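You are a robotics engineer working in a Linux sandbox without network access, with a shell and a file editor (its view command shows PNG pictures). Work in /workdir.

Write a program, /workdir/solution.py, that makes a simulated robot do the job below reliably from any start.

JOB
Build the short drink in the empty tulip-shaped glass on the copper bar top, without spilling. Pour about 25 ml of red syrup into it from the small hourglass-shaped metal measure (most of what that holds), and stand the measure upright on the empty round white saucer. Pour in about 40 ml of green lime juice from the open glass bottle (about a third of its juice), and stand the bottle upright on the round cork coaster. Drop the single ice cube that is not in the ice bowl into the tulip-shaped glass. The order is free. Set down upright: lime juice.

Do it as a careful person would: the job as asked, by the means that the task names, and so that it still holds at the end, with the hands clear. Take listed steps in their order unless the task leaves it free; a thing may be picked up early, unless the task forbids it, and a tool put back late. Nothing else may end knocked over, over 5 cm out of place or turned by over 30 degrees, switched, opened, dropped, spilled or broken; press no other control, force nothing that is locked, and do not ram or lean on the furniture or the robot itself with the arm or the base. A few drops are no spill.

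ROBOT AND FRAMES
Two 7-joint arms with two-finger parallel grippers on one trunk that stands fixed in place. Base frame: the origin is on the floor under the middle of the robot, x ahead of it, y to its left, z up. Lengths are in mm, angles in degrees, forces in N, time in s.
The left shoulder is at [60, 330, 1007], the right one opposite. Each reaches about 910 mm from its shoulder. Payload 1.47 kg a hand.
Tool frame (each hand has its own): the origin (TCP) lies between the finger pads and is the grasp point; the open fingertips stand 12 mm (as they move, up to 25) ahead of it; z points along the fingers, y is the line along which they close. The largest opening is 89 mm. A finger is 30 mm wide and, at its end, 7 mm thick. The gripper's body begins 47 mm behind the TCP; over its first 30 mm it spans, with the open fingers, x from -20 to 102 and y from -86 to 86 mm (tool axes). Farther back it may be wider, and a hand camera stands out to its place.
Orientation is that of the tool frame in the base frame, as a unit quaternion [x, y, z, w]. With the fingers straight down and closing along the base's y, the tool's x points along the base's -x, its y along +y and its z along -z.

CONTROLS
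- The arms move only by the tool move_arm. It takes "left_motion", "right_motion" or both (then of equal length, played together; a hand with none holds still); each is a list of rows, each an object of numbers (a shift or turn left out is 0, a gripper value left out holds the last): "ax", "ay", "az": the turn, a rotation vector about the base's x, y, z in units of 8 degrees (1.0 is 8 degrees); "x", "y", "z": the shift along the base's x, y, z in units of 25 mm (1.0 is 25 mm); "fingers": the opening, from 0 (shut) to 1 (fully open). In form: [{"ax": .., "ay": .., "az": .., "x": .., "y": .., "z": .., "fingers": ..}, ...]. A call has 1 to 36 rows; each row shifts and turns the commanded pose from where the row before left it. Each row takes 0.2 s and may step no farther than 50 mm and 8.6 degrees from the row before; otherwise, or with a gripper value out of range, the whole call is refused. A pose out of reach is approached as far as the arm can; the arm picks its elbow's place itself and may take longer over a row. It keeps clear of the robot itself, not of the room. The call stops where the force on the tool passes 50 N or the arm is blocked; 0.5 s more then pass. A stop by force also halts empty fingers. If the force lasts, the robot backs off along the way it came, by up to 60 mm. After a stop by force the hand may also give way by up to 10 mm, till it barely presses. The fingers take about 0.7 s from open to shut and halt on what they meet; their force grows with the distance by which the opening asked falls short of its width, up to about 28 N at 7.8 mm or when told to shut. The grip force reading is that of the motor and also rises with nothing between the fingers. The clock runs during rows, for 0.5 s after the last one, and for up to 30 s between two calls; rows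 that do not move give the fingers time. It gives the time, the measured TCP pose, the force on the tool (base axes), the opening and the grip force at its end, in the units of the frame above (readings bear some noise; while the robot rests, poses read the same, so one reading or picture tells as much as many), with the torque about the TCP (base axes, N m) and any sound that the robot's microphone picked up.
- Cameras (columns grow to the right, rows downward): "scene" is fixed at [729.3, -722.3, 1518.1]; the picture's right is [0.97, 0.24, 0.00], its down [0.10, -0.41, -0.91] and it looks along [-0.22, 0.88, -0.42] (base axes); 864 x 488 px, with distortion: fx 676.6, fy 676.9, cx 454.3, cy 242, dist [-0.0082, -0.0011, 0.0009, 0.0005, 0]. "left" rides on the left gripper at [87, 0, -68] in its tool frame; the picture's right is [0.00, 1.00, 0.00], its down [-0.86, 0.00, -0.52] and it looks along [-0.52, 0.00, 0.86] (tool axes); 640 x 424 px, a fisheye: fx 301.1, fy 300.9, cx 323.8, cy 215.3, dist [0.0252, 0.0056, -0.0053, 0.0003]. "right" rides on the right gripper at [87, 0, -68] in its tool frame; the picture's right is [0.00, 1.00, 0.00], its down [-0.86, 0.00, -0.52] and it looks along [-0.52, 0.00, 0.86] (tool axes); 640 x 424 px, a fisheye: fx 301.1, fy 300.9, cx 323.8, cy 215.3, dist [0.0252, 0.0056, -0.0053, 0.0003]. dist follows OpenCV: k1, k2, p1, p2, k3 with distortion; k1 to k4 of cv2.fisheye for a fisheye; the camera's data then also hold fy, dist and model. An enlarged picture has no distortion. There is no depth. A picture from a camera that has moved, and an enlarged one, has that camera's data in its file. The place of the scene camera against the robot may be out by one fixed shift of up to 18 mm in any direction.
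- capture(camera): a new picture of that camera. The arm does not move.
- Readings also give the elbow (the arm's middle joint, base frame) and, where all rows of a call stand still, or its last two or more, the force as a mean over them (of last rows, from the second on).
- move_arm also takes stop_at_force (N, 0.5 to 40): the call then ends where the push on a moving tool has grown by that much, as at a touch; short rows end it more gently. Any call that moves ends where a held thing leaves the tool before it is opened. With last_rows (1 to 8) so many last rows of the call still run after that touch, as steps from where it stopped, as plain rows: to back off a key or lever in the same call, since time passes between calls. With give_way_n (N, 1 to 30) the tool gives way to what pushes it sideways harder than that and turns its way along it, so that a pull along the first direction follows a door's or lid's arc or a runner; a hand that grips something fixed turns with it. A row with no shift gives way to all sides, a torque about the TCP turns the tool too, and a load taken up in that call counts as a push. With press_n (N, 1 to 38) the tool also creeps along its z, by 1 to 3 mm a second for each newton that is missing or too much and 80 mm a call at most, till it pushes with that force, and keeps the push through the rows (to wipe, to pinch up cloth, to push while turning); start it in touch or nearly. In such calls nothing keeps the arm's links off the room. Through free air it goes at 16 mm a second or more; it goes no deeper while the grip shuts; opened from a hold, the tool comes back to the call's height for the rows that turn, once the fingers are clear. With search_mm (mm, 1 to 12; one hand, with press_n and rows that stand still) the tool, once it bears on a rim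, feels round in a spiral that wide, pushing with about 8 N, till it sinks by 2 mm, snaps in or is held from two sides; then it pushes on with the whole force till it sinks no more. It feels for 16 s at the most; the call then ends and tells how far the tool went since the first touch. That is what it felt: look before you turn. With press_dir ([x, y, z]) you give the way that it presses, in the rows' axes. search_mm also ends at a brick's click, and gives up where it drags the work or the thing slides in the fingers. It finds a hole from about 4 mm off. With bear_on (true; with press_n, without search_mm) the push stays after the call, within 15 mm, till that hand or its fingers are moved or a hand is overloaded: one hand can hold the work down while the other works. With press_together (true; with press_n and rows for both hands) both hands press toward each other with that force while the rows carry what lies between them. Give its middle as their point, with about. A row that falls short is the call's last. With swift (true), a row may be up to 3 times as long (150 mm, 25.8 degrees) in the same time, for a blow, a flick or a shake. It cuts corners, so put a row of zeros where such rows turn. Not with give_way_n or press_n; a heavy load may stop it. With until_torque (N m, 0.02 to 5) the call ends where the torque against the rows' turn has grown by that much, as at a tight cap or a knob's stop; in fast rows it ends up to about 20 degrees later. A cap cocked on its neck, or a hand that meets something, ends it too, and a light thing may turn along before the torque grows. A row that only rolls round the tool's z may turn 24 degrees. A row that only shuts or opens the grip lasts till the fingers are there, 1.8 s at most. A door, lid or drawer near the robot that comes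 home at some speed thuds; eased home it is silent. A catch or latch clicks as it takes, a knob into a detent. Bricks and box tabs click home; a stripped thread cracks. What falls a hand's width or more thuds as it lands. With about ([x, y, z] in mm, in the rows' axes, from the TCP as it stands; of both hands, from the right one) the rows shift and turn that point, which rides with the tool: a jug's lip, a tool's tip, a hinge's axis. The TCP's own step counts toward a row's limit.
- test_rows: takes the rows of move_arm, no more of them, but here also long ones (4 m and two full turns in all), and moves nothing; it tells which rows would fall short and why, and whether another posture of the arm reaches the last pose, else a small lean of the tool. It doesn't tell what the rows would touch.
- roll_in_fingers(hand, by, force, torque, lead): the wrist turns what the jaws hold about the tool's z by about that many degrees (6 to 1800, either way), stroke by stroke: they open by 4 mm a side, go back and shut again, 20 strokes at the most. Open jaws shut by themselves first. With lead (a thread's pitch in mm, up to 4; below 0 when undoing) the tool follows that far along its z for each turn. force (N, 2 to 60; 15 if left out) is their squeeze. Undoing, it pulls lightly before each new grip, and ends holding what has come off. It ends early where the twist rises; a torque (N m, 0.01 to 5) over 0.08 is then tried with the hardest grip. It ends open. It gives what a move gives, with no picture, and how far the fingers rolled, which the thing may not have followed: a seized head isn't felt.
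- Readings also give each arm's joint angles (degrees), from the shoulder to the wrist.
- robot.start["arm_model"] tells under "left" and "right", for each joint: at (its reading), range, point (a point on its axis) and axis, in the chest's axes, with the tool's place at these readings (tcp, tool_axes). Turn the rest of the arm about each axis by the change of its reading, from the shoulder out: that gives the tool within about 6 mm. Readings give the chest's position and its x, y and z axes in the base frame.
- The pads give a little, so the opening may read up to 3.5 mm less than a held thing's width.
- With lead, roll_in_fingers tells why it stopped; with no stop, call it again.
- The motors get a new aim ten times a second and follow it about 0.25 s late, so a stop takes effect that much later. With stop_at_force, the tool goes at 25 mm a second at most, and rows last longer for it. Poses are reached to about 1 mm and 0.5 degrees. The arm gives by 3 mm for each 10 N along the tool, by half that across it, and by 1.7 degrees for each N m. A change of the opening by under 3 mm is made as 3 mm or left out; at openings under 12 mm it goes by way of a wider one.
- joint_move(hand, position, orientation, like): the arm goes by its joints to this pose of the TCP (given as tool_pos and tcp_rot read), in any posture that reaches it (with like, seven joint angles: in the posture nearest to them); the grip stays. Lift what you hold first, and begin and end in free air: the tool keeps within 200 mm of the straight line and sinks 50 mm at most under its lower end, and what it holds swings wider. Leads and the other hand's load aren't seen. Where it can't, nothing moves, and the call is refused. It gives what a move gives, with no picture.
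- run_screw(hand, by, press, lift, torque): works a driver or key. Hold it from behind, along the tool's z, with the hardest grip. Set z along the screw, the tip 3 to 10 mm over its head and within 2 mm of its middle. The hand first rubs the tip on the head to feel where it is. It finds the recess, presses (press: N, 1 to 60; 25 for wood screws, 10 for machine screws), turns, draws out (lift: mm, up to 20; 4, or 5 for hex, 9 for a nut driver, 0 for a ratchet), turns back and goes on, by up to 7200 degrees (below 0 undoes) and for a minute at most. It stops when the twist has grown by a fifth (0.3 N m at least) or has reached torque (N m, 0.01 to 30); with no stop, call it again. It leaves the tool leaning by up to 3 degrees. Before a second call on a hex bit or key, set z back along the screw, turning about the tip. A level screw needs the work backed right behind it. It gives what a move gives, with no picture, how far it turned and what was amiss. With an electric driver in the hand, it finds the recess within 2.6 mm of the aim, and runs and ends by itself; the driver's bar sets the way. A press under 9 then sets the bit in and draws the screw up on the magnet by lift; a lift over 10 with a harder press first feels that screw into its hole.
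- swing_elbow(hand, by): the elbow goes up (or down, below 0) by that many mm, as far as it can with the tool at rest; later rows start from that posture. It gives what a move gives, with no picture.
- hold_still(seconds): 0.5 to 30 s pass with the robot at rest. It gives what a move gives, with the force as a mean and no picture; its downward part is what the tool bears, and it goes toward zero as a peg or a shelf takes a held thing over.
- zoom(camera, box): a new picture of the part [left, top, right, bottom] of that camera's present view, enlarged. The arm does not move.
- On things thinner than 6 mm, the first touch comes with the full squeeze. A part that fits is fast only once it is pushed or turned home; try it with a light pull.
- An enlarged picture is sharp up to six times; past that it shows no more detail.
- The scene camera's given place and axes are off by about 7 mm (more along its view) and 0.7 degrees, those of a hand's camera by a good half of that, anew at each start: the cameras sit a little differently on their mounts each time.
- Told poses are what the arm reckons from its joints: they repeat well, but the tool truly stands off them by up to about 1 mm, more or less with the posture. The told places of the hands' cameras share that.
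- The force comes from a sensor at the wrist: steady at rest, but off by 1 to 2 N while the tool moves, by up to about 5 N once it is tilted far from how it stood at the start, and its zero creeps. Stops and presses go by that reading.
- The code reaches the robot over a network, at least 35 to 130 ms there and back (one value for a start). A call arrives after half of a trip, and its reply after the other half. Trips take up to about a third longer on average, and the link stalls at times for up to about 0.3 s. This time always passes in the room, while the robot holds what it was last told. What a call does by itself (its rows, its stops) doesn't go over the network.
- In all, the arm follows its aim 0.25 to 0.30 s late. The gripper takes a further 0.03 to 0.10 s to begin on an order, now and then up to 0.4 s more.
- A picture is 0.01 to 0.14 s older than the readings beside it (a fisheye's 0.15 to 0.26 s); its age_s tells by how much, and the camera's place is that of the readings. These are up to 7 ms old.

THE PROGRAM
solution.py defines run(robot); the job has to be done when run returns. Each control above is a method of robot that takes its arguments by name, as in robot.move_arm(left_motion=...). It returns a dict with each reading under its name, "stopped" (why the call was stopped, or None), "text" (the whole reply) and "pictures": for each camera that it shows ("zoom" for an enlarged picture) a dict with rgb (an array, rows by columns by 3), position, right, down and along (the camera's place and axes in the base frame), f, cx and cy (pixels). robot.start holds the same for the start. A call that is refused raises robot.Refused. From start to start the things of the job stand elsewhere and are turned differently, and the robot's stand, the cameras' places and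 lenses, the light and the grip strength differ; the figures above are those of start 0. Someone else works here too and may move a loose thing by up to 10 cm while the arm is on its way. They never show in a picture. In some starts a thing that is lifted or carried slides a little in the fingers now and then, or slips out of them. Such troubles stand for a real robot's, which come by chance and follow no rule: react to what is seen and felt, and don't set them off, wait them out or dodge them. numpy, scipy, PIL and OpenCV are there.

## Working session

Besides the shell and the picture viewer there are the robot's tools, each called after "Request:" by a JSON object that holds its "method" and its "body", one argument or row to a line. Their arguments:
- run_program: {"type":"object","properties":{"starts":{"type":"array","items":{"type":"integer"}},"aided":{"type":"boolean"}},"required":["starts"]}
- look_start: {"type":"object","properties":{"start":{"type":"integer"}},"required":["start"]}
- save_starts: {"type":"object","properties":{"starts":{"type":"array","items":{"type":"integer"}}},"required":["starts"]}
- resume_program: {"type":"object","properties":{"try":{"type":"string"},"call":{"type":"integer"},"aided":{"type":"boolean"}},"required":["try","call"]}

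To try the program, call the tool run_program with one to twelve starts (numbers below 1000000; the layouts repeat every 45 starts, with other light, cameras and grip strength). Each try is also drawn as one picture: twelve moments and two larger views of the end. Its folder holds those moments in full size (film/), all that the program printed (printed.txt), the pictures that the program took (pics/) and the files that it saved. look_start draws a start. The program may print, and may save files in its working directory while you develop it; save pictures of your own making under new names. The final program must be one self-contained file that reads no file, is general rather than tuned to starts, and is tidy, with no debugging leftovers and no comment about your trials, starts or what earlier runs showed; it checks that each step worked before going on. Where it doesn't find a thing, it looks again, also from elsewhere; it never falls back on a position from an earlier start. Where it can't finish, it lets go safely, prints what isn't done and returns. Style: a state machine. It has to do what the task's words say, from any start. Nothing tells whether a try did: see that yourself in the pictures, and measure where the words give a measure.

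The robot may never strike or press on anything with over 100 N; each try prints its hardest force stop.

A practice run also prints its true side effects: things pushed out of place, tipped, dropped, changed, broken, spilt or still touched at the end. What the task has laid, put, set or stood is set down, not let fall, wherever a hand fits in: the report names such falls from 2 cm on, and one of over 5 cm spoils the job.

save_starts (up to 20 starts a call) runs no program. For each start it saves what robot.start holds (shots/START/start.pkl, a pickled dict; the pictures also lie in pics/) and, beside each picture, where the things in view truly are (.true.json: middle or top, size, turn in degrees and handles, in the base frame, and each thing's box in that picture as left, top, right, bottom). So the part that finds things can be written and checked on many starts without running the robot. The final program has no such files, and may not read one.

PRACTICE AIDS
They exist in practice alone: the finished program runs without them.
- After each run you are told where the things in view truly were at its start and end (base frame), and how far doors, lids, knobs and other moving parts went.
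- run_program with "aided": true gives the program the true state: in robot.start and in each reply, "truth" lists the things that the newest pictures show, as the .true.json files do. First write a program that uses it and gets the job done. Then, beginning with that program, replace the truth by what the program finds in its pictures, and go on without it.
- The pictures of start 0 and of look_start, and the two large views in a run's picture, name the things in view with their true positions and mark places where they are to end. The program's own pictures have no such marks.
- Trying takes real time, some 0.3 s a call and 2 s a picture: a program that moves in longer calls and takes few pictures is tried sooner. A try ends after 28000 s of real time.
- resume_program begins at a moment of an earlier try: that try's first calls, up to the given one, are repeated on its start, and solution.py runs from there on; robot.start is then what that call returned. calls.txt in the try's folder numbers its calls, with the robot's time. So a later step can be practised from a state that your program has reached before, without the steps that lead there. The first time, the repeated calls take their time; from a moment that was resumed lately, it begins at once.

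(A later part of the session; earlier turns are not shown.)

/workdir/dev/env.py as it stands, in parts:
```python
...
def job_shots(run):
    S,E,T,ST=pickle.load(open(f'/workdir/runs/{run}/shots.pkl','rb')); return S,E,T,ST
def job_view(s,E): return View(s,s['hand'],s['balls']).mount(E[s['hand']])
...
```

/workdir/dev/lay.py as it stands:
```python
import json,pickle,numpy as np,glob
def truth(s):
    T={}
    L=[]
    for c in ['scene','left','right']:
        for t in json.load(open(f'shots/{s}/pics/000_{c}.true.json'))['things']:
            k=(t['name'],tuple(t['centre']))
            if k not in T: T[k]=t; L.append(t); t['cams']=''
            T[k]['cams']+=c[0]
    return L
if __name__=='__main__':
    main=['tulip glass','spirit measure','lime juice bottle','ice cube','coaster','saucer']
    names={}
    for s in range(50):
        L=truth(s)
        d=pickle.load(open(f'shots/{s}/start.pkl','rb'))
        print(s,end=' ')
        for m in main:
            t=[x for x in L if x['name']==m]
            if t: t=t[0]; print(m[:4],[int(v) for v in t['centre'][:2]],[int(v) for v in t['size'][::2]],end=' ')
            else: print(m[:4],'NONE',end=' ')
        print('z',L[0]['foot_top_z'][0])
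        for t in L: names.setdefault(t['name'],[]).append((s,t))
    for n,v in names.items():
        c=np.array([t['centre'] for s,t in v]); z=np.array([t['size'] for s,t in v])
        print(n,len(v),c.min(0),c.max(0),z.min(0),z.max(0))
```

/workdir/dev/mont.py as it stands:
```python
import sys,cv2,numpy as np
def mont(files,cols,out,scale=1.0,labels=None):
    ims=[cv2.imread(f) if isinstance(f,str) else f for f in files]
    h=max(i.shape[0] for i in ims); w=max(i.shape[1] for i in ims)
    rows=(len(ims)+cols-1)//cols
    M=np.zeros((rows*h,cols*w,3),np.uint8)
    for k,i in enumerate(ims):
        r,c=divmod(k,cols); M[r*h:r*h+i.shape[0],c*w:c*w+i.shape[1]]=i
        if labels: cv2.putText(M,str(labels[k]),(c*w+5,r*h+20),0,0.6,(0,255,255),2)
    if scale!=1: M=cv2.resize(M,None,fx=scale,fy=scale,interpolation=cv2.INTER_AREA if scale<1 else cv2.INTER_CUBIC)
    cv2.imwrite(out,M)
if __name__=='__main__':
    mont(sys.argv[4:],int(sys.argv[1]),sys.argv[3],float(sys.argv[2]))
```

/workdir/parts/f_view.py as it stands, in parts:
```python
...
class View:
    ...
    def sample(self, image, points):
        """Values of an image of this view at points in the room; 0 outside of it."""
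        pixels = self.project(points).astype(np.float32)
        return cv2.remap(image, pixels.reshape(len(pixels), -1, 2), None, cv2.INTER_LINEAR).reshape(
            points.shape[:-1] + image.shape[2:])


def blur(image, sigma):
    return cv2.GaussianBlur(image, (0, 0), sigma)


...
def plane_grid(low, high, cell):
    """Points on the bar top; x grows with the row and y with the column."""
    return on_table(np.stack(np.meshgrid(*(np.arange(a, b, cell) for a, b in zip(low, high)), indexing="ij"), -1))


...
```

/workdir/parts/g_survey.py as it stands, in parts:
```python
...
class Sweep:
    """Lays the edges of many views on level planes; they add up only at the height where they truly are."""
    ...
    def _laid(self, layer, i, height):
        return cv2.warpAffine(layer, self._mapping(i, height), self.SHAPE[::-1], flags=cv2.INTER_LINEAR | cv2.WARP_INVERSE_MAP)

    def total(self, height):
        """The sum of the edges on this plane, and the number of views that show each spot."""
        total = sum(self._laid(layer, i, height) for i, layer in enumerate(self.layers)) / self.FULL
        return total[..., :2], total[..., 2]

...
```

```bash
cd /workdir && cat parts/d_plan.py
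```

```text
# ---------------------------------------------------------------- planning

LIP_GAP = 9.0           # room kept between the rim of the glass and what is above it
HOVER = 25.0            # height over the support at which carrying starts and ends
MOVE_COST, POUR_COST = 8.0, 2.0
SHARES = np.linspace(0, 1, 9)[:, None, None]


class Batch(dict):
    """Candidate plans: equally long arrays by name, with the posture "q" and the "cost" so far."""

    def __len__(self):
        return len(self["cost"])

    @classmethod
    def join(cls, batches):
        batches = [batch for batch in batches if len(batch)]
        if not batches:
            return cls(cost=np.zeros(0))
        return cls({name: np.concatenate([batch[name] for batch in batches]) for name in batches[0]})

    def take(self, index):
        return Batch({name: values[index] for name, values in self.items()})

    def best(self, count=1):
        return self.take(np.argsort(self["cost"])[:count])

    def draw(self, count, rng):
        """So many candidates drawn from these, the cheap ones more often."""
        weights = np.exp((self["cost"].min() - self["cost"]) / 1.5)
        return self.take(rng.choice(len(self), count, p=weights / weights.sum()))


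def pose_path(keys, counts):
    """Tool paths through key poses (place, orientation), with so many steps from each to the next."""
    places, rots = [], []
    for (p0, r0), (p1, r1), count in zip(keys, keys[1:], counts):
        s = np.linspace(0, 1, count + 1)[1:, None]
        places.append(p0[:, None] + s * (p1 - p0)[:, None])
        rots.append(turn(s * turn_between(r0, r1)[:, None]) @ r0[:, None])
    return np.concatenate(places, 1), np.concatenate(rots, 1)


def upright_pose(plans, foot, yaw):
    """The tool pose that has the held vessel upright with its foot there."""
    rot = tool_axes(yaw, plans["pitch"])
    return foot - apply(rot, plans["foot"]), rot


def held_points(plans, name, spacing=30.0):
    """Points on the held thing, and as far under it as it may sink, in the tool frame."""
    skin = SHAPES[name].skin(spacing, 8)
    return plans["foot"][:, None] + np.r_[skin, skin[:9] - TASKS[name].sag * UP] @ tool_axes(0.0, plans["pitch"])


def carry_keys(plans, name):
    """Key poses of a carry: the start, over the start, half way, over the end, the end."""
    feet, yaws = np.moveaxis(plans[name + "_feet"], 1, 0), plans[name + "_yaws"].T
    return [upright_pose(plans, foot, yaw) for foot, yaw in zip(feet, yaws)]


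def pour_poses(plans, vessel, glass, tilts):
    """Tool poses that tip the vessel about its lip, which stays as low over the glass as it can."""
    shape = SHAPES[vessel]
    upright = tool_axes(plans["pour_yaw"], plans["pitch"])
    toward = heading(plans["pour_yaw"] + plans["pour_side"])
    lip = plans["foot"] + apply(np.swapaxes(upright, 1, 2), shape.height * UP + shape.rim * toward)
    (hand, radii), skin = hand_balls(plans["width"]), held_points(plans, vessel, 14.0)
    points = np.concatenate([hand, skin], 1) - lip[:, None]
    radii = np.r_[radii, np.zeros(skin.shape[1])] + LIP_GAP
    grid = np.arange(0.0, 106.0, 7.0)

    def tipped(angles):
        return turn(np.asarray(angles)[:, None] * np.cross(UP, toward)[:, None]) @ upright[:, None]

    def short(angles):
        return np.interp(angles, *np.transpose(POURS[vessel].lip_path))[:, None] * toward[:, None]

    spots = points[:, None] @ np.swapaxes(tipped(grid), 2, 3) - short(grid)[:, :, None]
    beside = np.maximum(np.hypot(spots[..., 0], spots[..., 1]) - SHAPES["glass"].rim, 0)
    over = np.where(beside < radii, np.sqrt(np.maximum(radii ** 2 - beside ** 2, 0)) - spots[..., 2], 0).max(-1)
    over = np.maximum(over, -spots[..., hand.shape[1]:, 2].min(-1) - 30.0)
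    over = np.maximum.accumulate(over[:, ::-1], 1)[:, ::-1]
    weights = np.array([np.interp(tilts, grid, row) for row in np.eye(len(grid))])
    lips = glass + SHAPES["glass"].height * UP - short(tilts) + (over @ weights)[..., None] * UP
    rots = tipped(tilts)
    return lips - apply(rots, lip[:, None]), rots


class Planner:
    """Tries many ways to do a step with one arm and keeps those that get through."""

    def __init__(self, arm, room, effort=1.0, hint=None):
        self.arm, self.rng, self.room, self.effort, self.hint = arm, arm.rng, room, effort, hint

    def count(self, usual):
        return int(usual * self.effort)

    def choose(self, plans, name, drawn, scatter=0.0):
        """Records drawn choices; a third of the candidates stay near the choice of an earlier plan."""
        if self.hint is not None and name in self.hint:
            near = len(drawn) // 3
            noise = self.rng.normal(0, 1, drawn[:near].shape).T * np.linspace(0, 1, near)
            drawn[:near] = self.hint[name][0] + noise.T * scatter
        plans[name] = drawn
        return drawn

    def postures(self, plans, place, rot, room, q=None):
        """Gives each candidate a free posture for its tool pose, near q if given; drops those without one."""
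        near = np.linalg.norm(place - 247.0 * rot[:, :, 2] - self.arm.shoulder, axis=1) < 730.0
        plans = plans.take(near)
        if not len(plans):
            return plans
        seeds = None if q is None else np.tile(q, (len(plans), 1))
        plans["q"], found = self.arm.solve(place[near], rot[near], seeds)
        plans = plans.take(found)
        return plans.take(room.spare(self.arm, plans["q"], plans["opening"]) > 0)

    def trace(self, q, places, rots, opening, room, load):
        """The postures at the ends of tool paths, and the cost of each path: infinite if it is barred."""
        alive, q = np.arange(len(q)), q.copy()
        spare, strain = np.full(len(q), np.inf), np.zeros(len(q))
        for i in range(0, places.shape[1], 3):
            if not len(alive):
                break
            postures, effort = self.arm.follow(q[alive], places[alive, i:i + 3], rots[alive, i:i + 3])
            free = room.spare(self.arm, postures, opening[alive, None], None if load is None else load[alive, None])
            q[alive], strain[alive] = postures[:, -1], np.maximum(strain[alive], effort)
            spare[alive] = np.minimum(spare[alive], free.min(1))
            alive = alive[(spare[alive] > 0) & (strain[alive] < 1)]
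        cost = np.full(len(q), np.inf)
        cost[alive] = 3.0 * np.exp(-spare[alive] / 10.0) + 2.0 * strain[alive] ** 2
        return q, cost

    def along(self, plans, places, rots, opening, room, load=None, keep=None):
        """Moves the candidates along their tool paths; drops those that do not get through.

        With `keep`, so many of the best are tried again with the elbow a little off to either side.
        """
        q, cost = self.trace(plans["q"], places, rots, opening, room, load)
        kept = np.argsort(plans["cost"] + cost)[:np.isfinite(cost).sum()][:keep]
        if keep and len(kept):
            for by in (-3.0, 3.0):
                twin, again = self.trace(self.arm.swung(plans["q"][kept], by), places[kept], rots[kept], opening[kept],
                                         room, None if load is None else load[kept])
                drift = np.linalg.norm(twin - q[kept], axis=1)
                cost[kept] += np.where(np.isfinite(again), 3.0 * np.clip(drift - 0.1, 0, 0.6), 2.5)
        return Batch(plans, q=q, cost=plans["cost"] + cost).take(kept)

    def hand_gaps(self, plans, name, opening, yaw, way):
        """The least room that the hand leaves a thing, whose foot is at the origin, along straight ways."""
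        place, rot = upright_pose(plans, np.zeros(3), yaw)
        hand, radii = hand_balls(opening)
        spots = place[:, None] + hand @ np.swapaxes(rot, 1, 2) + way[..., None, :]
        return (SHAPES[name].distance(np.zeros(3), spots, hollow=name == "glass") - radii).min((0, 2)) - 3.0

    def grasps(self, name, for_task):
        """Ways to take hold of a thing and to lift it."""
        return Batch.join([self.grasps_with(name, grip) for grip in TASKS[name].grips if grip.suits or not for_task])

    def grasps_with(self, name, grip):
        count, foot, room = self.count(4000), self.room.things[name], self.room.without(name)
        lowest, pitch, ahead, opening, slope = (self.rng.uniform(*span, count) for span in
                                                (grip.lowest, grip.pitch, grip.ahead, grip.opening, (0, 90)))
        up = tool_axes(0.0, pitch)[:, 2]
        height = lowest + np.minimum(15.0 / (up[:, 0] + 1e-6), (fingertip(grip.width) - ahead) / (1e-6 - up[:, 2]))
        yaw = bearing(foot - self.arm.shoulder) + self.rng.uniform(-1, 1, count) * (105.0 + 0.8 * pitch)
        if name == "cube":
            yaw = self.room.cube_yaw + 90.0 * np.round((yaw - self.room.cube_yaw) / 90.0)
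            slope = np.maximum(slope, 50.0)
        plans = Batch(cost=(ahead - grip.ahead[0]) / 12.0 + grip.cost, pitch=pitch, opening=opening,
                      width=np.full(count, grip.width), foot=ahead[:, None] * UP - height[:, None] * up, grasp_yaw=yaw,
                      way_in=-(70.0 + 0.3 * slope)[:, None] * heading(yaw, slope))
        gap = self.hand_gaps(plans, name, opening, yaw, SHARES * plans["way_in"])
        plans["cost"] += 1.5 * np.exp(-gap / 3.0)
        plans = plans.take(gap > 0)
        plans = self.postures(plans, *upright_pose(plans, foot, plans["grasp_yaw"]), room)
        if not len(plans):
            return plans
        plans["grasp_q"] = plans["q"]
        place, rot = upright_pose(plans, foot, plans["grasp_yaw"])
        path = pose_path([(place, rot), (place + plans["way_in"], rot)], [6])
        plans = self.along(plans, *path, plans["opening"], room, keep=600)
        plans["ready_q"], plans["q"] = plans["q"], plans["grasp_q"]
        plans["cost"] += self.arm.cramp(plans["ready_q"])
        return self.lifts(plans.take(self.arm.cramp(plans["ready_q"]) < 2.0), name)

    def approaches(self, plans, name, q):
        """Checks a planned grasp, and the lift after it, from the posture that the arm really has."""
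        place, rot = upright_pose(plans, self.room.things[name], plans["grasp_yaw"])
        path = pose_path([(place + plans["way_in"], rot), (place, rot)], [6])
        plans = Batch(plans, q=np.tile(q, (len(plans), 1)), cost=np.zeros(len(plans)))
        return self.lifts(self.along(plans, *path, plans["opening"], self.room.without(name)), name)

    def lifts(self, plans, name):
        plans["at"], plans["yaw"] = np.tile(self.room.things[name] + HOVER * UP, (len(plans), 1)), plans["grasp_yaw"]
        place, rot = upright_pose(plans, plans["at"], plans["yaw"])
        return self.along(plans, place[:, None], rot[:, None], plans["width"], self.room.without(name))

    def carry(self, plans, step, name, end, end_yaw):
        """Adds a way to carry the thing upright: up, across and down to the foot place `end`."""
        count, start, start_yaw = len(plans), plans["at"], plans["yaw"]
        level = self.choose(plans, step + "_level", self.rng.choice([0.0, 135.0, 195.0, 230.0], count), 15.0)
        pulls = self.choose(plans, step + "_pulls", self.rng.choice([0.0, 0.0, 0.0, 30.0, 70.0, 140.0], (count, 2)), 10.0)
        veers = self.choose(plans, step + "_veers", self.rng.normal(0, 25, (count, 2)), 8.0)
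        ends = np.stack([start, end], 1)
        vias = ends + pulls[..., None] * heading(bearing(self.arm.shoulder - ends) + veers)
        vias[..., 2] = np.maximum(level + TABLE, ends[..., 2].max(1))[:, None]
        plans[step + "_feet"] = np.stack([start, vias[:, 0], vias.mean(1), vias[:, 1], end], 1)
        plans[step + "_yaws"] = start_yaw[:, None] + (end_yaw - start_yaw)[:, None] * [0.0, 0.0, 0.5, 1.0, 1.0]
        plans["at"], plans["yaw"] = end, end_yaw
        plans["cost"] += np.abs(pulls).sum(1) / 500.0 + np.abs(end_yaw - start_yaw) / 200.0 + level / 1000.0
        return self.along(plans, *pose_path(carry_keys(plans, step), [6, 9, 9, 6]), plans["width"],
                          self.room.without(name), held_points(plans, name), keep=100)

    def pours(self, plans, name):
        """Adds ways to bring the held vessel to the glass, tip it and right it again."""
        if not len(plans):
            return plans
        count, glass = self.count(700), self.room.things["glass"]
        plans = plans.draw(count, self.rng)
        yaw = self.choose(plans, "pour_yaw", bearing(glass - self.arm.shoulder) + self.rng.uniform(-80, 80, count), 8.0)
        plans["pour_yaw"] = plans["yaw"] + wrap(yaw - plans["yaw"])
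        sides = POURS[name].sides
        plans["cost"] += [sides[side] for side in self.choose(plans, "pour_side", self.rng.choice(list(sides), count))]
        place, rot = pour_poses(plans, name, glass, [0.0])
        plans = self.carry(plans, "pour", name, place[:, 0] + apply(rot[:, 0], plans["foot"]), plans["pour_yaw"])
        return self.tips(plans, name)

    def tips(self, plans, name):
        if not len(plans):
            return plans
        plans["pour_q"] = plans["q"]
        path = pour_poses(plans, name, self.room.things["glass"], np.linspace(0, POURS[name].most_tilt, 13)[1:])
        plans = self.along(plans, *path, plans["width"], self.room.without(name, "glass"), held_points(plans, name), keep=100)
        plans["q"] = plans["pour_q"]
        return plans

    def set_downs(self, plans, name, spot=None):
        """Adds ways to carry the thing to its stand, or else to a spot, and to draw the hand back there."""
        if not len(plans):
            return plans
        count, task = self.count(1500), TASKS[name]
        plans = plans.draw(count, self.rng)
        middle = self.room.things[task.stand] if spot is None else spot
        outward = bearing(middle - self.arm.shoulder)
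        swing = self.rng.uniform(-1, 1, count) * self.rng.choice([12.0, 40.0, 110.0], count)
        yaw = plans["yaw"] + wrap(self.choose(plans, "stand_yaw", outward + swing, 6.0) - plans["yaw"])
        slope = np.clip(self.choose(plans, "out_slope", self.rng.uniform(0, 90, count), 8.0), 0, 90)
        short = self.choose(plans, "short", self.rng.choice([0.0, task.stand_slack], count)) * (spot is None)
        height = self.rng.uniform(*task.stand_heights, count) * (spot is None)
        plans["stand_yaw"], plans["stand_at"] = yaw, middle - short[:, None] * heading(outward) + height[:, None] * UP
        if name == "cube" and spot is None:
            plans["way_out"], plans["release"] = np.tile(60.0 * UP, (count, 1)), plans["width"] + 8.0
            gap = self.hand_gaps(plans, task.stand, plans["release"], yaw, height[:, None] * UP + SHARES * plans["way_out"])
            plans["cost"] += (height - task.stand_heights[0]) / 8.0
        else:
            plans["way_out"], plans["release"] = -(70.0 + 0.3 * slope)[:, None] * heading(yaw, slope), plans["opening"]
            gap = self.hand_gaps(plans, name, plans["release"], yaw, SHARES * plans["way_out"])
        plans["cost"] += short / 5.0 + 1.5 * np.exp(-gap / 3.0)
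        place, rot = upright_pose(plans, plans["stand_at"], yaw)
        room = self.room.without(name, task.stand) if spot is None else self.room.without(name)
        hand, radii = hand_balls(plans["release"])
        fits = (room.distance(place[:, None] + hand @ np.swapaxes(rot, 1, 2)) - radii).min(1) > 4.0
        near = np.linalg.norm(place - 247.0 * rot[:, :, 2] - self.arm.shoulder, axis=1) < 724.0
        plans = plans.take((gap > 0) & fits & near)
        if not len(plans):
            return plans
        over = plans["stand_at"].copy()
        top = middle[2] + SHAPES[task.stand].height * (spot is None)
        over[:, 2] = np.maximum(over[:, 2] + HOVER, top + max(task.sag + 6.0, 16.0))
        plans = self.carry(plans, "stand", name, over, plans["stand_yaw"])
        if not len(plans):
            return plans
        place, rot = upright_pose(plans, plans["stand_at"], plans["stand_yaw"])
        path = pose_path([(place + HOVER * UP, rot), (place, rot), (place + plans["way_out"], rot)], [2, 4])
        return self.along(plans, *path, plans["release"], room, keep=40)


def parking_spots(room, count):
    """Free spots on the bar top, well apart, where a thing can be stood for a while."""
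    places = np.array(list(room.things.values()))
    low, high = places.min(0), places.max(0)
    grid = on_table(np.stack(np.meshgrid(np.arange(low[0], min(high[0], 790.0), 10.0),
                                         np.arange(low[1] - 40.0, high[1] + 40.0, 10.0)), -1).reshape(-1, 2))
    fixed = room.without(*TASKS)
    free = np.min([fixed.distance(grid + height * UP) for height in (4.0, 18.0, 80.0)], 0)
    merit = np.minimum(fixed.distance(grid + 70.0 * UP), 105.0) - np.abs(grid[:, 0] - 560.0) / 10.0
    merit[free < 55.0] = -np.inf
    spots = []
    while len(spots) < count and np.isfinite(merit.max()):
        spots.append(grid[np.argmax(merit)])
        merit[np.linalg.norm(grid - spots[-1], axis=1) < 90.0] = -np.inf
    return spots


@dataclass
class Move:
    """One hold of a thing: taken up, perhaps poured from, and let go at its stand or at a spot."""
    name: str
    pours: bool
    spot: np.ndarray = None
    hand: str = None
    plan: Batch = None


def plan_moves(arms, room, parked, to_pour, to_stand, effort=1.0, budget=70):
    """The cheapest series of moves that does what is left (lazy best-first search); None if there is none.

    The pours keep their order and the cube comes last: only the red of the syrup shows the level well.
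    """
    spots, known, order = parking_spots(room, 6), {}, itertools.count()

    def work_out(move, places):
        options = []
        for hand in HANDS:
            planner = Planner(arms[hand], replace(room, things=places, other=parked[OTHER[hand]]), effort)
            key = (hand, move.name, move.pours, *(tuple(foot) for foot in places.values()))
            if key not in known:
                known[key] = planner.grasps(move.name, move.pours)
                known[key] = planner.pours(known[key], move.name) if move.pours else known[key]
            plans = planner.set_downs(known[key], move.name, move.spot)
            if len(plans):
                options.append((plans["cost"].min(), hand, plans.best()))
        cost, move.hand, move.plan = min(options, default=(None, None, None))
        return cost

    def estimate(paid, pours, stands):
        return paid + 1.5 * (MOVE_COST * len(stands) + POUR_COST * len(pours))

    queue = [(0.0, next(order), 0.0, [], room.things, list(to_pour), set(to_stand))]
    while queue and budget > 0:
        _, _, paid, moves, places, pours, stands = heapq.heappop(queue)
        if moves and moves[-1].plan is None:
            move, budget = moves[-1], budget - 1
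            cost = work_out(move, places)
            if cost is not None:
                places = {**places, move.name: move.plan["stand_at"][0]}
                pours = pours[move.pours:]
                stands = stands - {move.name} if move.spot is None else stands
                paid += cost + MOVE_COST - 4.0
                heapq.heappush(queue, (estimate(paid, pours, stands), next(order), paid, moves, places, pours, stands))
            continue
        if not stands:
            return moves
        for name in (name for name in TASKS if name in stands):
            held = sum(move.name == name for move in moves)
            others = [foot for other, foot in places.items() if other != name]
            free = [spot for spot in spots if held < 2 and np.linalg.norm(spot - others, axis=1).min() > 110.0]
            due, waits = name in pours[:1], name in pours[1:] or (name == "cube" and pours)
            options = [] if waits else [(0.0, Move(name, due))]
            for rank, spot in enumerate(free):
                options += [(MOVE_COST + rank + (not pour), Move(name, pour, spot)) for pour in {False, due}]
            for extra, move in options:
                heapq.heappush(queue, (estimate(paid, pours, stands) + extra, next(order), paid,
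                                       moves + [move], places, pours, stands))
    return None
```

```bash
cd /workdir && cat dev/x_job.py dev/x_exp.py dev/env.py dev/offplan.py dev/build.py /tmp/hm.py /tmp/sk.py /tmp/mk.py /tmp/ed.py
```

```text
import pickle, sys, time, traceback
NAMES = {'glass':'tulip glass','measure':'spirit measure','bottle':'lime juice bottle','cube':'ice cube','coaster':'coaster','saucer':'saucer'}
LOG = open('log.txt', 'w'); T0 = time.time(); NCALL = [0]; TRUTH = {}; SHOTS = []; JOB = []; STEPS = []
np.set_printoptions(precision=1, suppress=True, linewidth=200)
def log(*a): print('%4.0f #%d t%.1f' % (time.time()-T0, NCALL[0], JOB[0].rig.state['clock'] if JOB else 0), *a, file=LOG, flush=True)
def foot_of(n):
    t = TRUTH.get(NAMES[n]); return None if t is None else np.r_[t['centre'][:2], t['foot_top_z'][0]]
def note_truth(r):
    for t in r.get('truth', []):
        key = t['name'] if t['name'] in NAMES.values() else (t['name'], round(t['centre'][0], -1), round(t['centre'][1], -1))
        if key == 'ice cube' and t['centre'][2] > 975 and t['centre'][1] < -700: continue
        held = NAMES[JOB[0].hold.name] if JOB and JOB[0].hold else None
        if key in NAMES.values() and key in TRUTH and np.linalg.norm(np.subtract(t['centre'], TRUTH[key]['centre'])) > 2.5 and key not in (held, 'ice cube'): log('   MOVED', key, TRUTH[key]['centre'], t['centre'])
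        TRUTH[key] = t
def spy(owner, name):
    def deco(f):
        old = owner[name] if isinstance(owner, dict) else getattr(owner, name)
        new = lambda *a, **k: f(old, *a, **k)
        owner.__setitem__(name, new) if isinstance(owner, dict) else setattr(owner, name, new)
    return deco
G = run.__globals__
@spy(Rig, 'call')
def _(old, self, control, **k):
    try: r = old(self, control, **k)
    except Trouble as e: log('   refused', str(e)[:160]); raise
    note_truth(r); NCALL[0] += 1
    JOINTS.append((NCALL[0], control, k, {h: (self.joints(h), *self.pose(h), self.opening(h), self.state[h+'_gripper_force']) for h in HANDS}))
    extra = [x for x in r['text'].split('\n') if x and not x.startswith(('right_', 'chest', 'left_', 'clock', 'left joints allow', 'right joints allow')) and control not in ('capture', 'zoom')]
    extra = [x[:130] for x in extra if 'as much as was asked' not in x]
    if extra: log('   ', control, extra)
    return r
@spy(Rig, 'joint_step')
def _(old, self, hand, q):
    q0 = self.joints(hand); off = old(self, hand, q); STEPS.append((hand, q0, q, self.joints(hand), off))
    if off > 25: log('   step', hand, 'to', np.degrees(q), 'got', np.degrees(self.joints(hand)), 'off %.0f' % off)
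    return off
@spy(Scout, 'view')
def _(old, self, hand, picture):
    v = old(self, hand, picture); h = JOB[0].hold
    SHOTS.append(dict(picture, hand=hand, state=STATE[0], call=NCALL[0], clock=self.rig.state['clock'], balls=v.balls, poses={s: self.rig.pose(s) for s in HANDS},
        truth={k: TRUTH.get(n) for k, n in NAMES.items()}, hold=h and (h.name, h.hand, {k: h.plan[k][0] for k in ('foot', 'pitch') if len(h.plan)})))
    return v
@spy(Scout, 'aim')
def _(old, self, hand, eye, *a):
    ok = old(self, hand, eye, *a)
    if not ok: log('   no aim', hand, eye)
    return ok
@spy(Scout, 'watch')
def _(old, self, hand, targets, room, balls, outlines):
    old(self, hand, targets, room, balls, outlines); p, R = self.rig.pose(hand); eye = p+R@CAMERA_AT; d = eye-targets.mean(0)
    log('   watch', hand, 'away %.0f elev %.0f from %.0f hidden %.2f' % (np.linalg.norm(d), np.degrees(np.arcsin(unit(d)[2])), bearing(d), hidden_share(eye[None], targets, room, balls)[0]))
@spy(G, 'fit_standing')
def _(old, views, name, foot, *a, **k):
    r = old(views, name, foot, *a, **k)
    if k.get('reach', 0) > 10 and not (STATE[0] == 'pour' and sys._getframe(3).f_code.co_name == 'rise' and r[2] > 0.22): log('   confirm', name, 'match %.2f' % r[2], 'off', (r[0]-foot)[:2], 'err', None if foot_of(name) is None else (r[0]-foot_of(name))[:2])
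    return r
@spy(G, 'fit_held')
def _(old, view, name, place, rot, foot):
    r = old(view, name, place, rot, foot); t = TRUTH.get(NAMES[name]); h = JOB[0].hold; up = tool_axes(0.0, h.plan['pitch'][0])[2]
    log('   held', name, 'match %.2f swing %.1f foot' % (r[2], r[1]), r[0]-foot, *(() if t is None else ('| true tilt', t['tilt'], 'middle', (t['centre']-JOB[0].rig.pose(h.hand)[0])@rot-foot-up*SHAPES[name].height/2)))
    return r
@spy(Gauge, 'rise')
def _(old, self, view):
    z0 = self.level; r = old(self, view); h = JOB[0].hold; R = JOB[0].rig.pose(h.hand)[1]
    log('   level %.1f -> %.1f, rise %.1f ml, due %.1f' % (z0, self.level, r, JOB[0].to_pour[h.name]-r))
    return r
@spy(Rig, 'play')
def _(old, self, hand, places, rots, **k):
    arm = self.arms[hand]; q0 = self.joints(hand); r = old(self, hand, places, rots, **k)
    if not r:
        q = arm.follow(q0[None], np.array(places)[None], np.array(rots)[None])[0][0, -1]; d = np.linalg.norm(arm.forward(q)[0]-arm.forward(self.joints(hand))[0], axis=1).max()
        if d > 20: log('   drift %.0f from' % d, np.degrees(q0).round(), 'thought', np.degrees(q).round(), 'got', np.degrees(self.joints(hand)).round())
    return r
def in_hand(tag):
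    h = JOB[0].hold; t = TRUTH.get(NAMES[h.name]); p, R = JOB[0].rig.pose(h.hand); up = tool_axes(0.0, h.plan['pitch'][0])[2]
    if t: log('   in hand', tag, 'tilt', t['tilt'], 'middle off', (t['centre']-p)@R-h.plan['foot'][0]-up*SHAPES[h.name].height/2, 'w %.1f F %.0f' % (JOB[0].rig.opening(h.hand), JOB[0].rig.state[h.hand+'_gripper_force']))
@spy(G, 'cube_share')
def _(old, *a):
    r = old(*a); log('   cube share %.2f' % r); return r
TOPS = []
@spy(G, 'drink_top')
def _(old, *a):
    r = old(*a); TOPS.append(r)
    if STATE[0] == 'drop' and len(TOPS) > 1: log('   top changed %.2f, pale before %.2f after %.2f' % (np.mean(np.abs(r-TOPS[-2]).max(1) > 0.2), *(np.mean(t[:, 1] > np.percentile(t[:, 1], 20)+0.5) for t in TOPS[-2:])))
    return r
@spy(Sweep, 'find')
def _(old, self, name, *a):
    r = old(self, name, *a); log('   find', name, r and r[0], 'err', None if r is None or foot_of(name) is None else (r[0]-foot_of(name))[:2]); return r
@spy(Sweep, 'clutter')
def _(old, self, things):
    H = old(self, things); HEIGHTS[0] = H.astype(np.uint16); np.save('heights%d.npy' % NCALL[0], H.astype(np.float16)); return H
@spy(G, 'plan_moves')
def _(old, *a):
    mv = old(*a); pickle.dump((a[1].things, a[1].cube_yaw, a[2:5]), open('plan%d.pkl' % NCALL[0], 'wb'))
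    log('   plan', ' | '.join(f"{m.name[0]}{m.hand[0].upper()}{'P' if m.pours else ''}>{'S' if m.spot is None else m.spot[:2].astype(int)} w{m.plan['width'][0]:.0f} p{m.plan['pitch'][0]:.0f} c{m.plan['cost'][0]:.1f}" for m in mv or [])); return mv
@spy(Rig, 'lower')
def _(old, self, hand, place, rot):
    old(self, hand, place, rot); log('   lowered', self.pose(hand)[0]-place)
STATE = ['']; HEIGHTS = [None]; SNAPS = {}; JOINTS = []
def plain(b): return None if b is None else {k: np.array(v) for k, v in b.items()}
def snapshot(job, state):
    h = job.hold
    SNAPS[NCALL[0]] = pickle.dumps(dict(state=state, heights=HEIGHTS[0], room=job.room and (job.room.things, job.room.cube_yaw), errors=job.scout.errors, rests=job.scout.rests,
        job={k: v for k, v in vars(job).items() if k not in ('rig', 'scout', 'room', 'moves', 'hold', 'survey')},
        moves=[(m.name, m.pours, m.spot, m.hand, plain(m.plan)) for m in job.moves or []],
        hold=h and {k: plain(v) if k in ('plan', 'hint') else v for k, v in vars(h).items() if k not in ('rig', 'scout', 'room')}))
    pickle.dump(SNAPS, open('snaps.pkl', 'wb'))
def _state(name):
    @spy(Job, name)
    def _(old, self):
        snapshot(self, name); STATE[0] = name; h = self.hold; log(name.upper(), *((h.name, h.hand, 'width %.1f' % self.rig.opening(h.hand)) if h else ()))
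        try: return old(self)
        except Trouble as e: log('  TROUBLE', e); raise
for _s in State:
    if _s is not State.DONE: _state(_s.name.lower())
def run(robot):
    job = MAKE(robot); JOB.append(job); note_truth(robot.start)
    try:
        job.run(); log('END', job.to_pour, job.to_stand); EXTRA(job)
    except Exception: log(traceback.format_exc()[-900:]); raise
    finally:
        pickle.dump((SHOTS, job.scout.errors, TRUTH, STEPS), open('shots.pkl', 'wb')); pickle.dump(JOINTS, open('joints.pkl', 'wb'))
def EXTRA(job): pass
def MAKE(robot): return Job(robot)
@spy(Rig, 'fingers')
def _(old, self, hand, *o):
    old(self, hand, *o)
    if o[-1] == 0: JOB[0].scout.capture(hand); in_hand('shut')
for _n in ('bring', 'pour', 'deliver', 'stand', 'drop'):
    @spy(Job, _n)
    def _(old, self, n=_n):
        self.scout.capture(self.hold.hand); in_hand(n); return old(self)
@spy(G, 'fit_held')
def _(old, view, name, place, rot, foot):
    old(view, name, place, rot, foot); return foot, 0.0, 0.0
import pickle,sys,time,glob; sys.path.insert(0,'/workdir/dev')
for f in sorted(glob.glob('/workdir/parts/*.py')): exec(compile(open(f).read(),f,'exec'))
from mont import mont
np.set_printoptions(precision=1,suppress=True,linewidth=180)
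NAMES={'glass':'tulip glass','measure':'spirit measure','bottle':'lime juice bottle','cube':'ice cube','coaster':'coaster','saucer':'saucer'}
def shots(run): return pickle.load(open(f'/workdir/runs/{run}/shots.pkl','rb'))
def surveyed(run): return pickle.load(open(f'/workdir/runs/{run}/survey.pkl','rb'))
def true_heights(T,m=3):
    H=np.zeros((len(Room.GRID[0]),len(Room.GRID[1])))
    for k,t in T.items():
        if isinstance(k,tuple) and t.get('foot_top_z',[0,0])[1]>TABLE:
            c=t['centre']; r=max(t['size'][:2])/2
            H=np.maximum(H,(t['foot_top_z'][1]-TABLE)*(np.hypot(Room.GRID[0][:,None]-c[0],Room.GRID[1]-c[1])<r+m))
    return H
def true_things(T): return {k:np.r_[T[v]['centre'][:2],T[v]['foot_top_z'][0]] for k,v in NAMES.items()}
_ARMS={}
def arms_of(st):
    if not _ARMS: _ARMS.update({h:Arm(st['arm_model'][h],np.array(st['chest position']),np.random.default_rng(0)) for h in HANDS})
    return _ARMS
def to_view(s,arms):
    balls=[]
    for h in HANDS:
        c,r,_,_=arms[h].body(s['joints'][h],s.get('openings',{}).get(h,89.))
        if h==s['hand']:
            p,R=s['pose']; hb,hr=hand_balls(s.get('openings',{}).get(h,89.)); c[len(Arm.LINKS):]=p+hb@R.T
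            keep=np.ones(len(r),bool); keep[len(Arm.LINKS):len(Arm.LINKS)+2]=False; c,r=c[keep],r[keep]
        balls.append(np.c_[c,r+2])
    return View(s,s['hand'],np.concatenate(balls))
def load_views(run):
    views,T,st=surveyed(run); arms=arms_of(st)
    return [to_view(s,arms) for s in views],T,st
import os
def calibrated(run):
    V,T,st=load_views(run); f=f'/workdir/runs/{run}/mount.pkl'
    if not os.path.exists(f): pickle.dump(mount_errors(V),open(f,'wb'))
    E=pickle.load(open(f,'rb'))
    return [v.mount(E[v.camera]) for v in V],T,st,E
def job_shots(run):
    S,E,T,ST=pickle.load(open(f'/workdir/runs/{run}/shots.pkl','rb')); return S,E,T,ST
def job_view(s,E): return View(s,s['hand'],s['balls']).mount(E[s['hand']])
def true_foot(s,n): t=s['truth'][n]; return np.r_[t['centre'][:2],t['foot_top_z'][0]]
def scatter(x,y,c,lx='',ly='',size=560):
    im=np.full((size,size,3),255,np.uint8); x0,x1,y0,y1=x.min(),x.max(),y.min(),y.max()
    cols=cv2.applyColorMap(np.clip(c*255,0,255).astype(np.uint8)[:,None],cv2.COLORMAP_TURBO)[:,0]
    for i in np.argsort(c): cv2.circle(im,(int(20+(x[i]-x0)/(x1-x0)*(size-40)),int(size-20-(y[i]-y0)/(y1-y0)*(size-50))),3,cols[i].tolist(),-1)
    cv2.putText(im,f'{lx} {x0:.0f}..{x1:.0f}  {ly} {y0:.0f}..{y1:.0f}',(5,16),0,0.55,(0,0,0),1); cv2.rectangle(im,(0,0),(size-1,size-1),(0,0,0)); return im
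import sys,time,pickle; sys.path.insert(0,'dev')
for f in ['a_head','b_things','c_arm','d_plan']: exec(open(f'parts/{f}.py').read())
from lay import truth
NAMES={'glass':'tulip glass','measure':'spirit measure','bottle':'lime juice bottle','cube':'ice cube','coaster':'coaster','saucer':'saucer'}
CLUT=[(438,390,33,156),(438,390,50,197),(489,486,29,165),(489,486,10,196),(525,-288,29,165),(525,-288,10,196),(406,516,36,172),(472,-182,42,70),(666,-156,51,154),(627,485,51,154),(515,-420,47,175),(450,-535,43,128),(665,-375,41,120),(418,-310,60,14),(531,643,100,50),(460,-660,50,250),(630,-635,35,156)]
def layout(s):
    L=truth(s); off=np.array([t for t in L if t['name']=='mint sprig'][0]['centre'][:2])-[438,390]
    at={k:on_table([t for t in L if t['name']==v][0]['centre'][:2]) for k,v in NAMES.items()}
    return at,[(np.array(c[:2])+off,c[2],c[3]) for c in CLUT],[t for t in L if t['name']=='ice cube'][0]['yaw']
def heights(cl,m=3):
    H=np.zeros((len(Room.GRID[0]),len(Room.GRID[1])))
    for c,r,h in cl: H=np.maximum(H,h*(np.hypot(Room.GRID[0][:,None]-c[0],Room.GRID[1]-c[1])<r+m))
    return H
def show(mv): return ' | '.join(f"{m.name[0]}{m.hand[0].upper()}{'P' if m.pours else ''}>{'S' if m.spot is None else m.spot[:2].astype(int)} w{m.plan['width'][0]:.0f} p{m.plan['pitch'][0]:.0f} c{m.plan['cost'][0]:.1f}"+(f" h{m.plan['stand_at'][0,2]-TABLE:.0f}" if m.name=='cube' else '') for m in mv or [])
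if __name__=='__main__':
  rng=np.random.default_rng(0)
  d=pickle.load(open(f'shots/0/start.pkl','rb'))
  arms={h:Arm(d['arm_model'][h],np.array(d['chest position']),rng) for h in HANDS}
  for s in map(int,sys.argv[1:]):
    at,cl,cy=layout(s); t0=time.time()
    room=Room(Room.field_of(heights(cl)),at,cy)
    mv=plan_moves(arms,room,dict(left=None,right=None),['measure','bottle'],TASKS)
    print(f'{s:2d}',show(mv),'%.0fs'%(time.time()-t0),flush=True)
import sys,glob
# usage: build.py [dev files...]  -> solution.py
parts=[p for p in sorted(glob.glob('parts/*.py'))]
skip=[a[1:] for a in sys.argv[1:] if a.startswith('-')]
src=''.join(open(p).read().rstrip('\n')+'\n\n\n' for p in parts if p.split('/')[1][0] not in skip).rstrip('\n')+'\n'
for f in sys.argv[1:]:
    if not f.startswith('-'): src+='\n\n'+open(f).read()
open('solution.py','w').write(src); compile(src,'solution.py','exec'); print(len(src.split('\n')),'lines')
exec(open('/workdir/dev/env.py').read())
ims=[];labs=[]
for run in sys.argv[1:]:
    S,E,T,ST=job_shots(run); f=sorted(glob.glob(f'/workdir/runs/{run}/heights*.npy'),key=lambda f:int(f.split('heights')[1][:-4]))[0]; H=np.load(f).astype(np.float32)
    im=cv2.resize(cv2.applyColorMap((H/265*255).astype(np.uint8),cv2.COLORMAP_TURBO),None,fx=2.2,fy=2.2,interpolation=cv2.INTER_NEAREST)
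    for k,t in T.items():
        if isinstance(k,tuple) and t.get('foot_top_z',[0,0])[1]>TABLE+20 and k[0]!='ice cube':
            c=(np.array(t['centre'][:2])-Room.LOW[:2])/4*2.2; cv2.circle(im,(int(c[1]),int(c[0])),int(max(t['size'][:2])/8*2.2),(255,255,255),1)
            i,j=(c/2.2).astype(int)
            if 0<=i<H.shape[0] and 0<=j<H.shape[1]: cv2.putText(im,'%d/%d'%(H[i,j],t['foot_top_z'][1]-TABLE),(int(c[1])-20,int(c[0])+(t['foot_top_z'][0]>TABLE+30)*12),0,0.35,(255,255,255),1)
    ims.append(im[30:400]); labs.append(run)
mont(ims,2,'view/a.png',labels=labs)
exec(open('/workdir/dev/env.py').read())
def sunk_by(view,name,foot):
    def pose_of(x): return foot-(x[:,:1]+15.0)*UP+x[:,1:]*side, np.tile(np.eye(3),(len(x),1,1))
    side=np.cross(UP,heading(bearing(foot-view.position)))
    x,m=fit_pose([view],name,pose_of,[(24.,1.5),(6.,1.5)]); return x[0]+15,x[1],m
for d in sorted(glob.glob('/workdir/runs/03[1-9]*')+glob.glob('/workdir/runs/04*')):
    run=d.split('/')[-1]
    try: S,E,T,ST=job_shots(run)
    except Exception: continue
    P=[s for s in S if s['state']=='pour' and s['hand']!=s['hold'][1]]
    for i,s in enumerate(P[:-1]):
        if i and np.linalg.norm(np.subtract(P[i-1]['position'],s['position']))<1: continue
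        n=P[i+1]; name,hand,pl=n['hold']
        if n['f']>0.8*s['f']: continue
        tg=true_foot(s,'glass'); g=fit_standing([job_view(s,E)],'glass',tg,reach=18.)[0]; v=job_view(n,E); p,R=n['poses'][hand]
        foot=p+R@pl['foot']; true=foot[2]+SHAPES[name].height/2-n['truth'][name]['centre'][2]
        print(run,name,n['call'],'true %.1f |'%true,*['%.1f %.1f m%.2f |'%tuple(np.array(sunk_by(v,name,foot+g-tg+k*UP))-[k,0,0]) for k in (0,15,30)],'nobias %.1f'%sunk_by(v,name,foot)[0])
exec(open('/workdir/dev/env.py').read())
ims=[];labs=[]
for run in sys.argv[1:]:
    S,E,T,ST=job_shots(run); V=[]
    for s in S:
        if s['state']!='survey': break
        V.append(job_view(s,E))
    from lay import truth
    m=[t for t in truth(int(run.split('start')[1])%45) if t['name']=='mint sprig'][0]['centre']; top=on_table(m[:2],110.)
    mid=plane_grid((450.0,-500.0),(900.0,500.0),10.0)
    cop={h:np.median(np.concatenate([v.sample(v.logs,mid)[v.shows(mid)] for v in V if v.camera==h]),0) for h in HANDS}
    for v in V:
        if not v.shows(top[None,None]).all(): continue
        c=v.project(top); r=v.focal[0]*150/np.linalg.norm(v.position-top); k=75/r; A=np.array([[k,0,75-k*c[0]],[0,k,75-k*c[1]]])
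        L=blur(v.logs,1.0)-cop[v.camera]; viv=L[...,1]-(L[...,0]+L[...,2])/2
        a=cv2.warpAffine(v.rgb[...,::-1],A,(150,150)); b=cv2.warpAffine(cv2.applyColorMap(np.clip(viv*400+55,0,255).astype(np.uint8),cv2.COLORMAP_TURBO)*v.clear[...,None],A,(150,150))
        ims.append(np.r_[a,b]); labs.append('%s %d,%d'%(v.camera[0],*v.position[:2]))
mont(ims,12,'view/a.png',labels=labs)
def sub(f, a, b, n=1):
    p='/workdir/parts/'+f if '/' not in f else f
    s=open(p).read(); assert s.count(a)>=1, (f, a[:60]); assert n==0 or s.count(a)==n, (f, a[:60], s.count(a)); open(p,'w').write(s.replace(a,b))
def between(f, a, b, new):
    p='/workdir/parts/'+f if '/' not in f else f
    s=open(p).read(); i=s.index(a); j=len(s) if b is None else s.index(b,i); open(p,'w').write(s[:i]+new+s[j:])
```

View /workdir/start0/pics/000_scene.png

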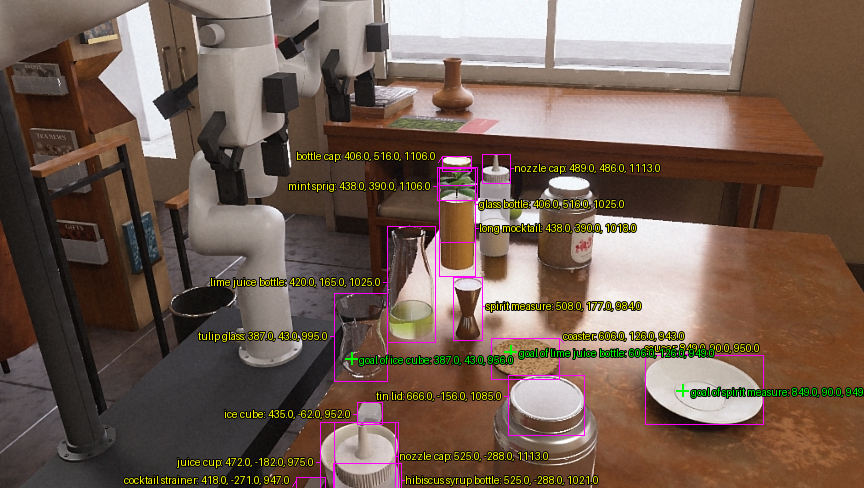

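```bash
cd /workdir && export OMP_NUM_THREADS=1 OPENBLAS_NUM_THREADS=1 && ls runs | tail -40 && python3 /tmp/hm.py $(ls runs | grep ^043)
```

```text
029_start10
029_start11
029_start6
029_start7
029_start8
029_start9
030_start12
030_start13
030_start14
030_start15
030_start16
030_start17
031_start12
031_start13
031_start14
031_start15
031_start16
031_start17
032_start14
033_start14
034_start13
034_start14
036_start18
036_start19
036_start20
036_start21
036_start22
036_start23
037_start21
038_start21
039_start21
040_start21
041_start21
042_start21
043_start14
043_start19
043_start20
043_start21
043_start22
043_start24
```

View /workdir/view/a.png

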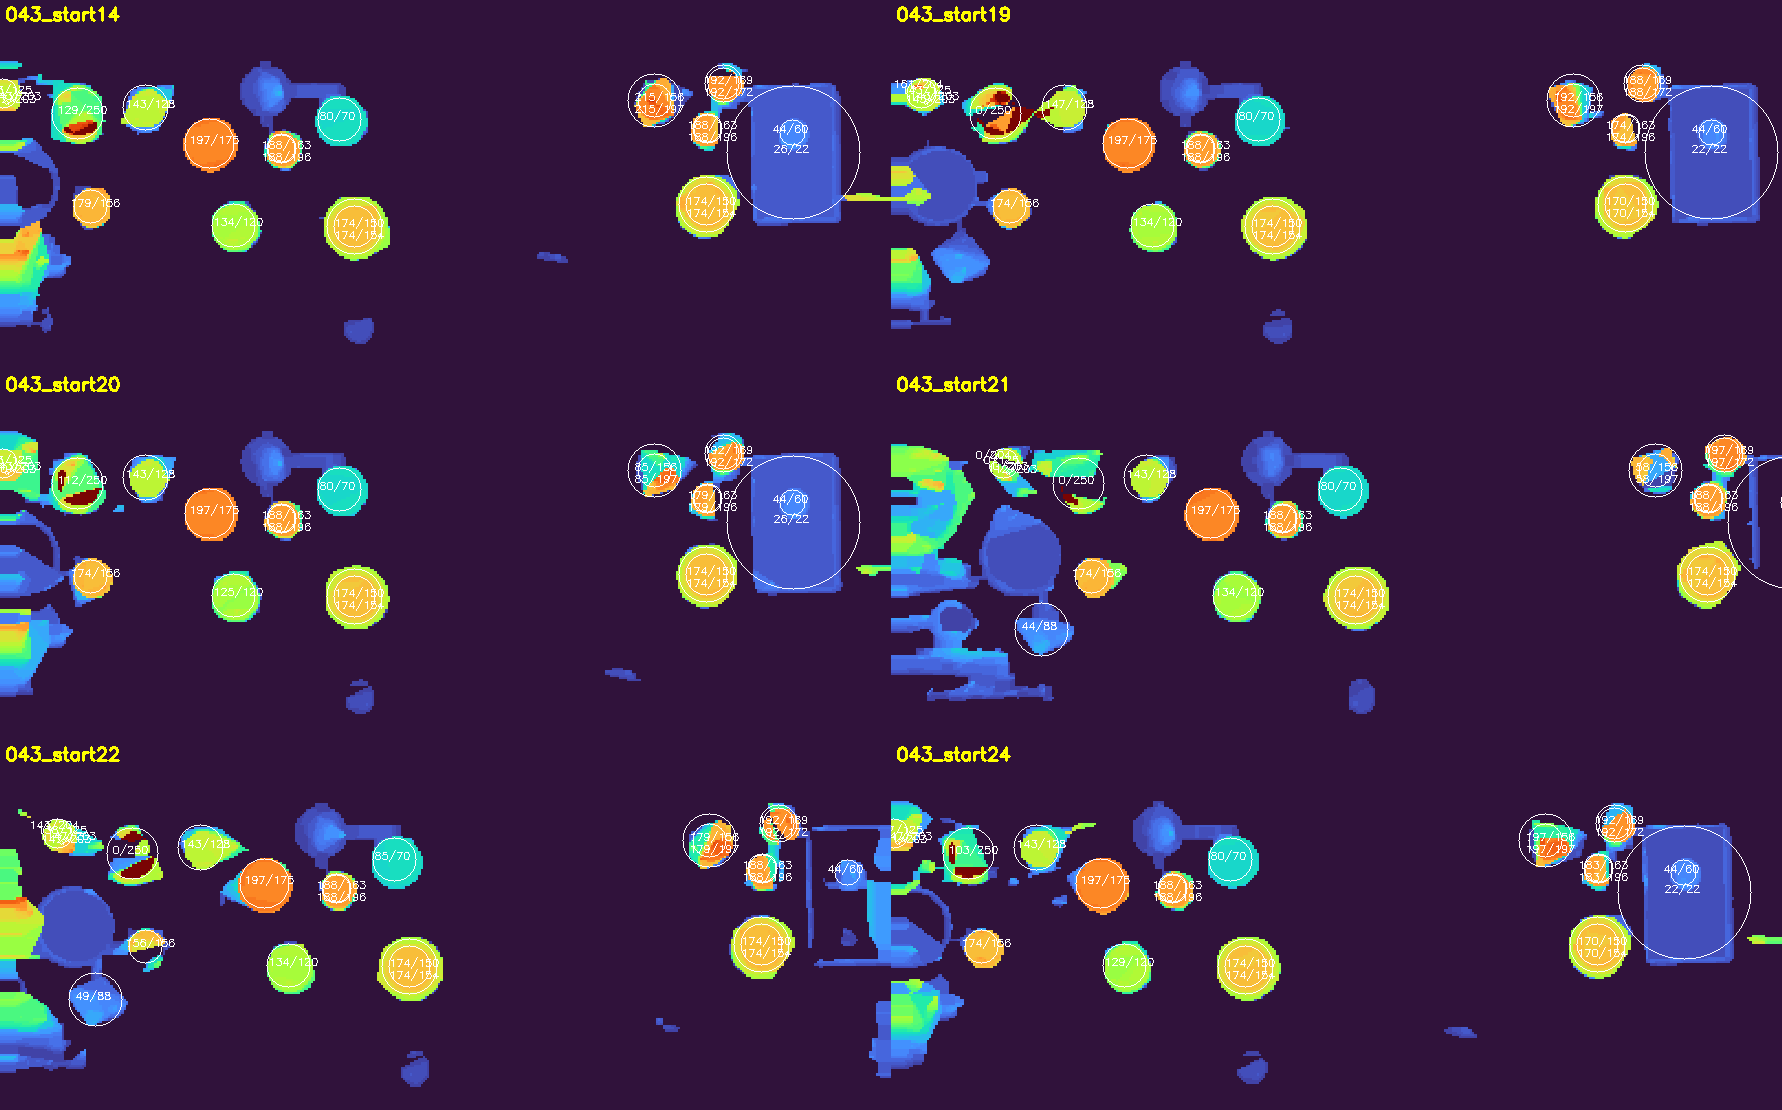

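```bash
cd /workdir && export OMP_NUM_THREADS=1 OPENBLAS_NUM_THREADS=1 && cp -r parts /tmp/parts_043 && cat > /tmp/gh.py <<'E'
exec(open('/workdir/dev/env.py').read())
from lay import truth
ims=[];labs=[]
for run in sys.argv[1:]:
    S,E,T,ST=job_shots(run); V=[]
    for s in S:
        if s['state']!='survey': break
        V.append(job_view(s,E))
    sw=Sweep(V)
    L=truth(int(run.split('start')[1])%45)
    m=[t for t in L if t['name']=='mint sprig'][0]['centre']
    row=[]
    for thr,dil,share in ((0.3,3,0.7),(0.13,1,0.8),(0.13,3,0.95)):
        lay=[]
        for v,layer,c in zip(V,sw.layers,sw.corners):
            grid=plane_grid(c,c+np.array(layer.shape[:2])*2.0-0.5,2.0)
            g=(v.sample(blur(v.logs,1.0),grid)-sw.copper[v.camera])@np.array([-.5,1,-.5])
            lay.append((cv2.dilate((g>thr).astype(np.uint8),np.ones((dil,dil)))*layer[...,2]).astype(np.int16))
        tops=np.zeros(sw.SHAPE)
        for h in sw.HEIGHTS[4:]:
            cnt=sw.total(h)[1]; g=sum(sw._laid(l,i,h) for i,l in enumerate(lay))/500
            tops[(g>2.5)&(g>share*cnt)]=h
        im=cv2.applyColorMap((tops/265*255).astype(np.uint8),cv2.COLORMAP_TURBO)
        c=(np.array(m[:2])-sw.LOW)/2; cv2.circle(im,(int(c[1]),int(c[0])),25,(255,255,255),1); cv2.circle(im,(int(c[1]),int(c[0])),16,(255,255,255),1)
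        ims.append(im[:280,150:]); labs.append('%s %s %s %s'%(run,thr,dil,share))
mont(ims,3,'view/a.png',labels=labs)
E
time python3 /tmp/gh.py 043_start14 043_start20 043_start21 036_start22
```

```text
real	1m3.495s
user	1m32.922s
sys	0m8.406s
```

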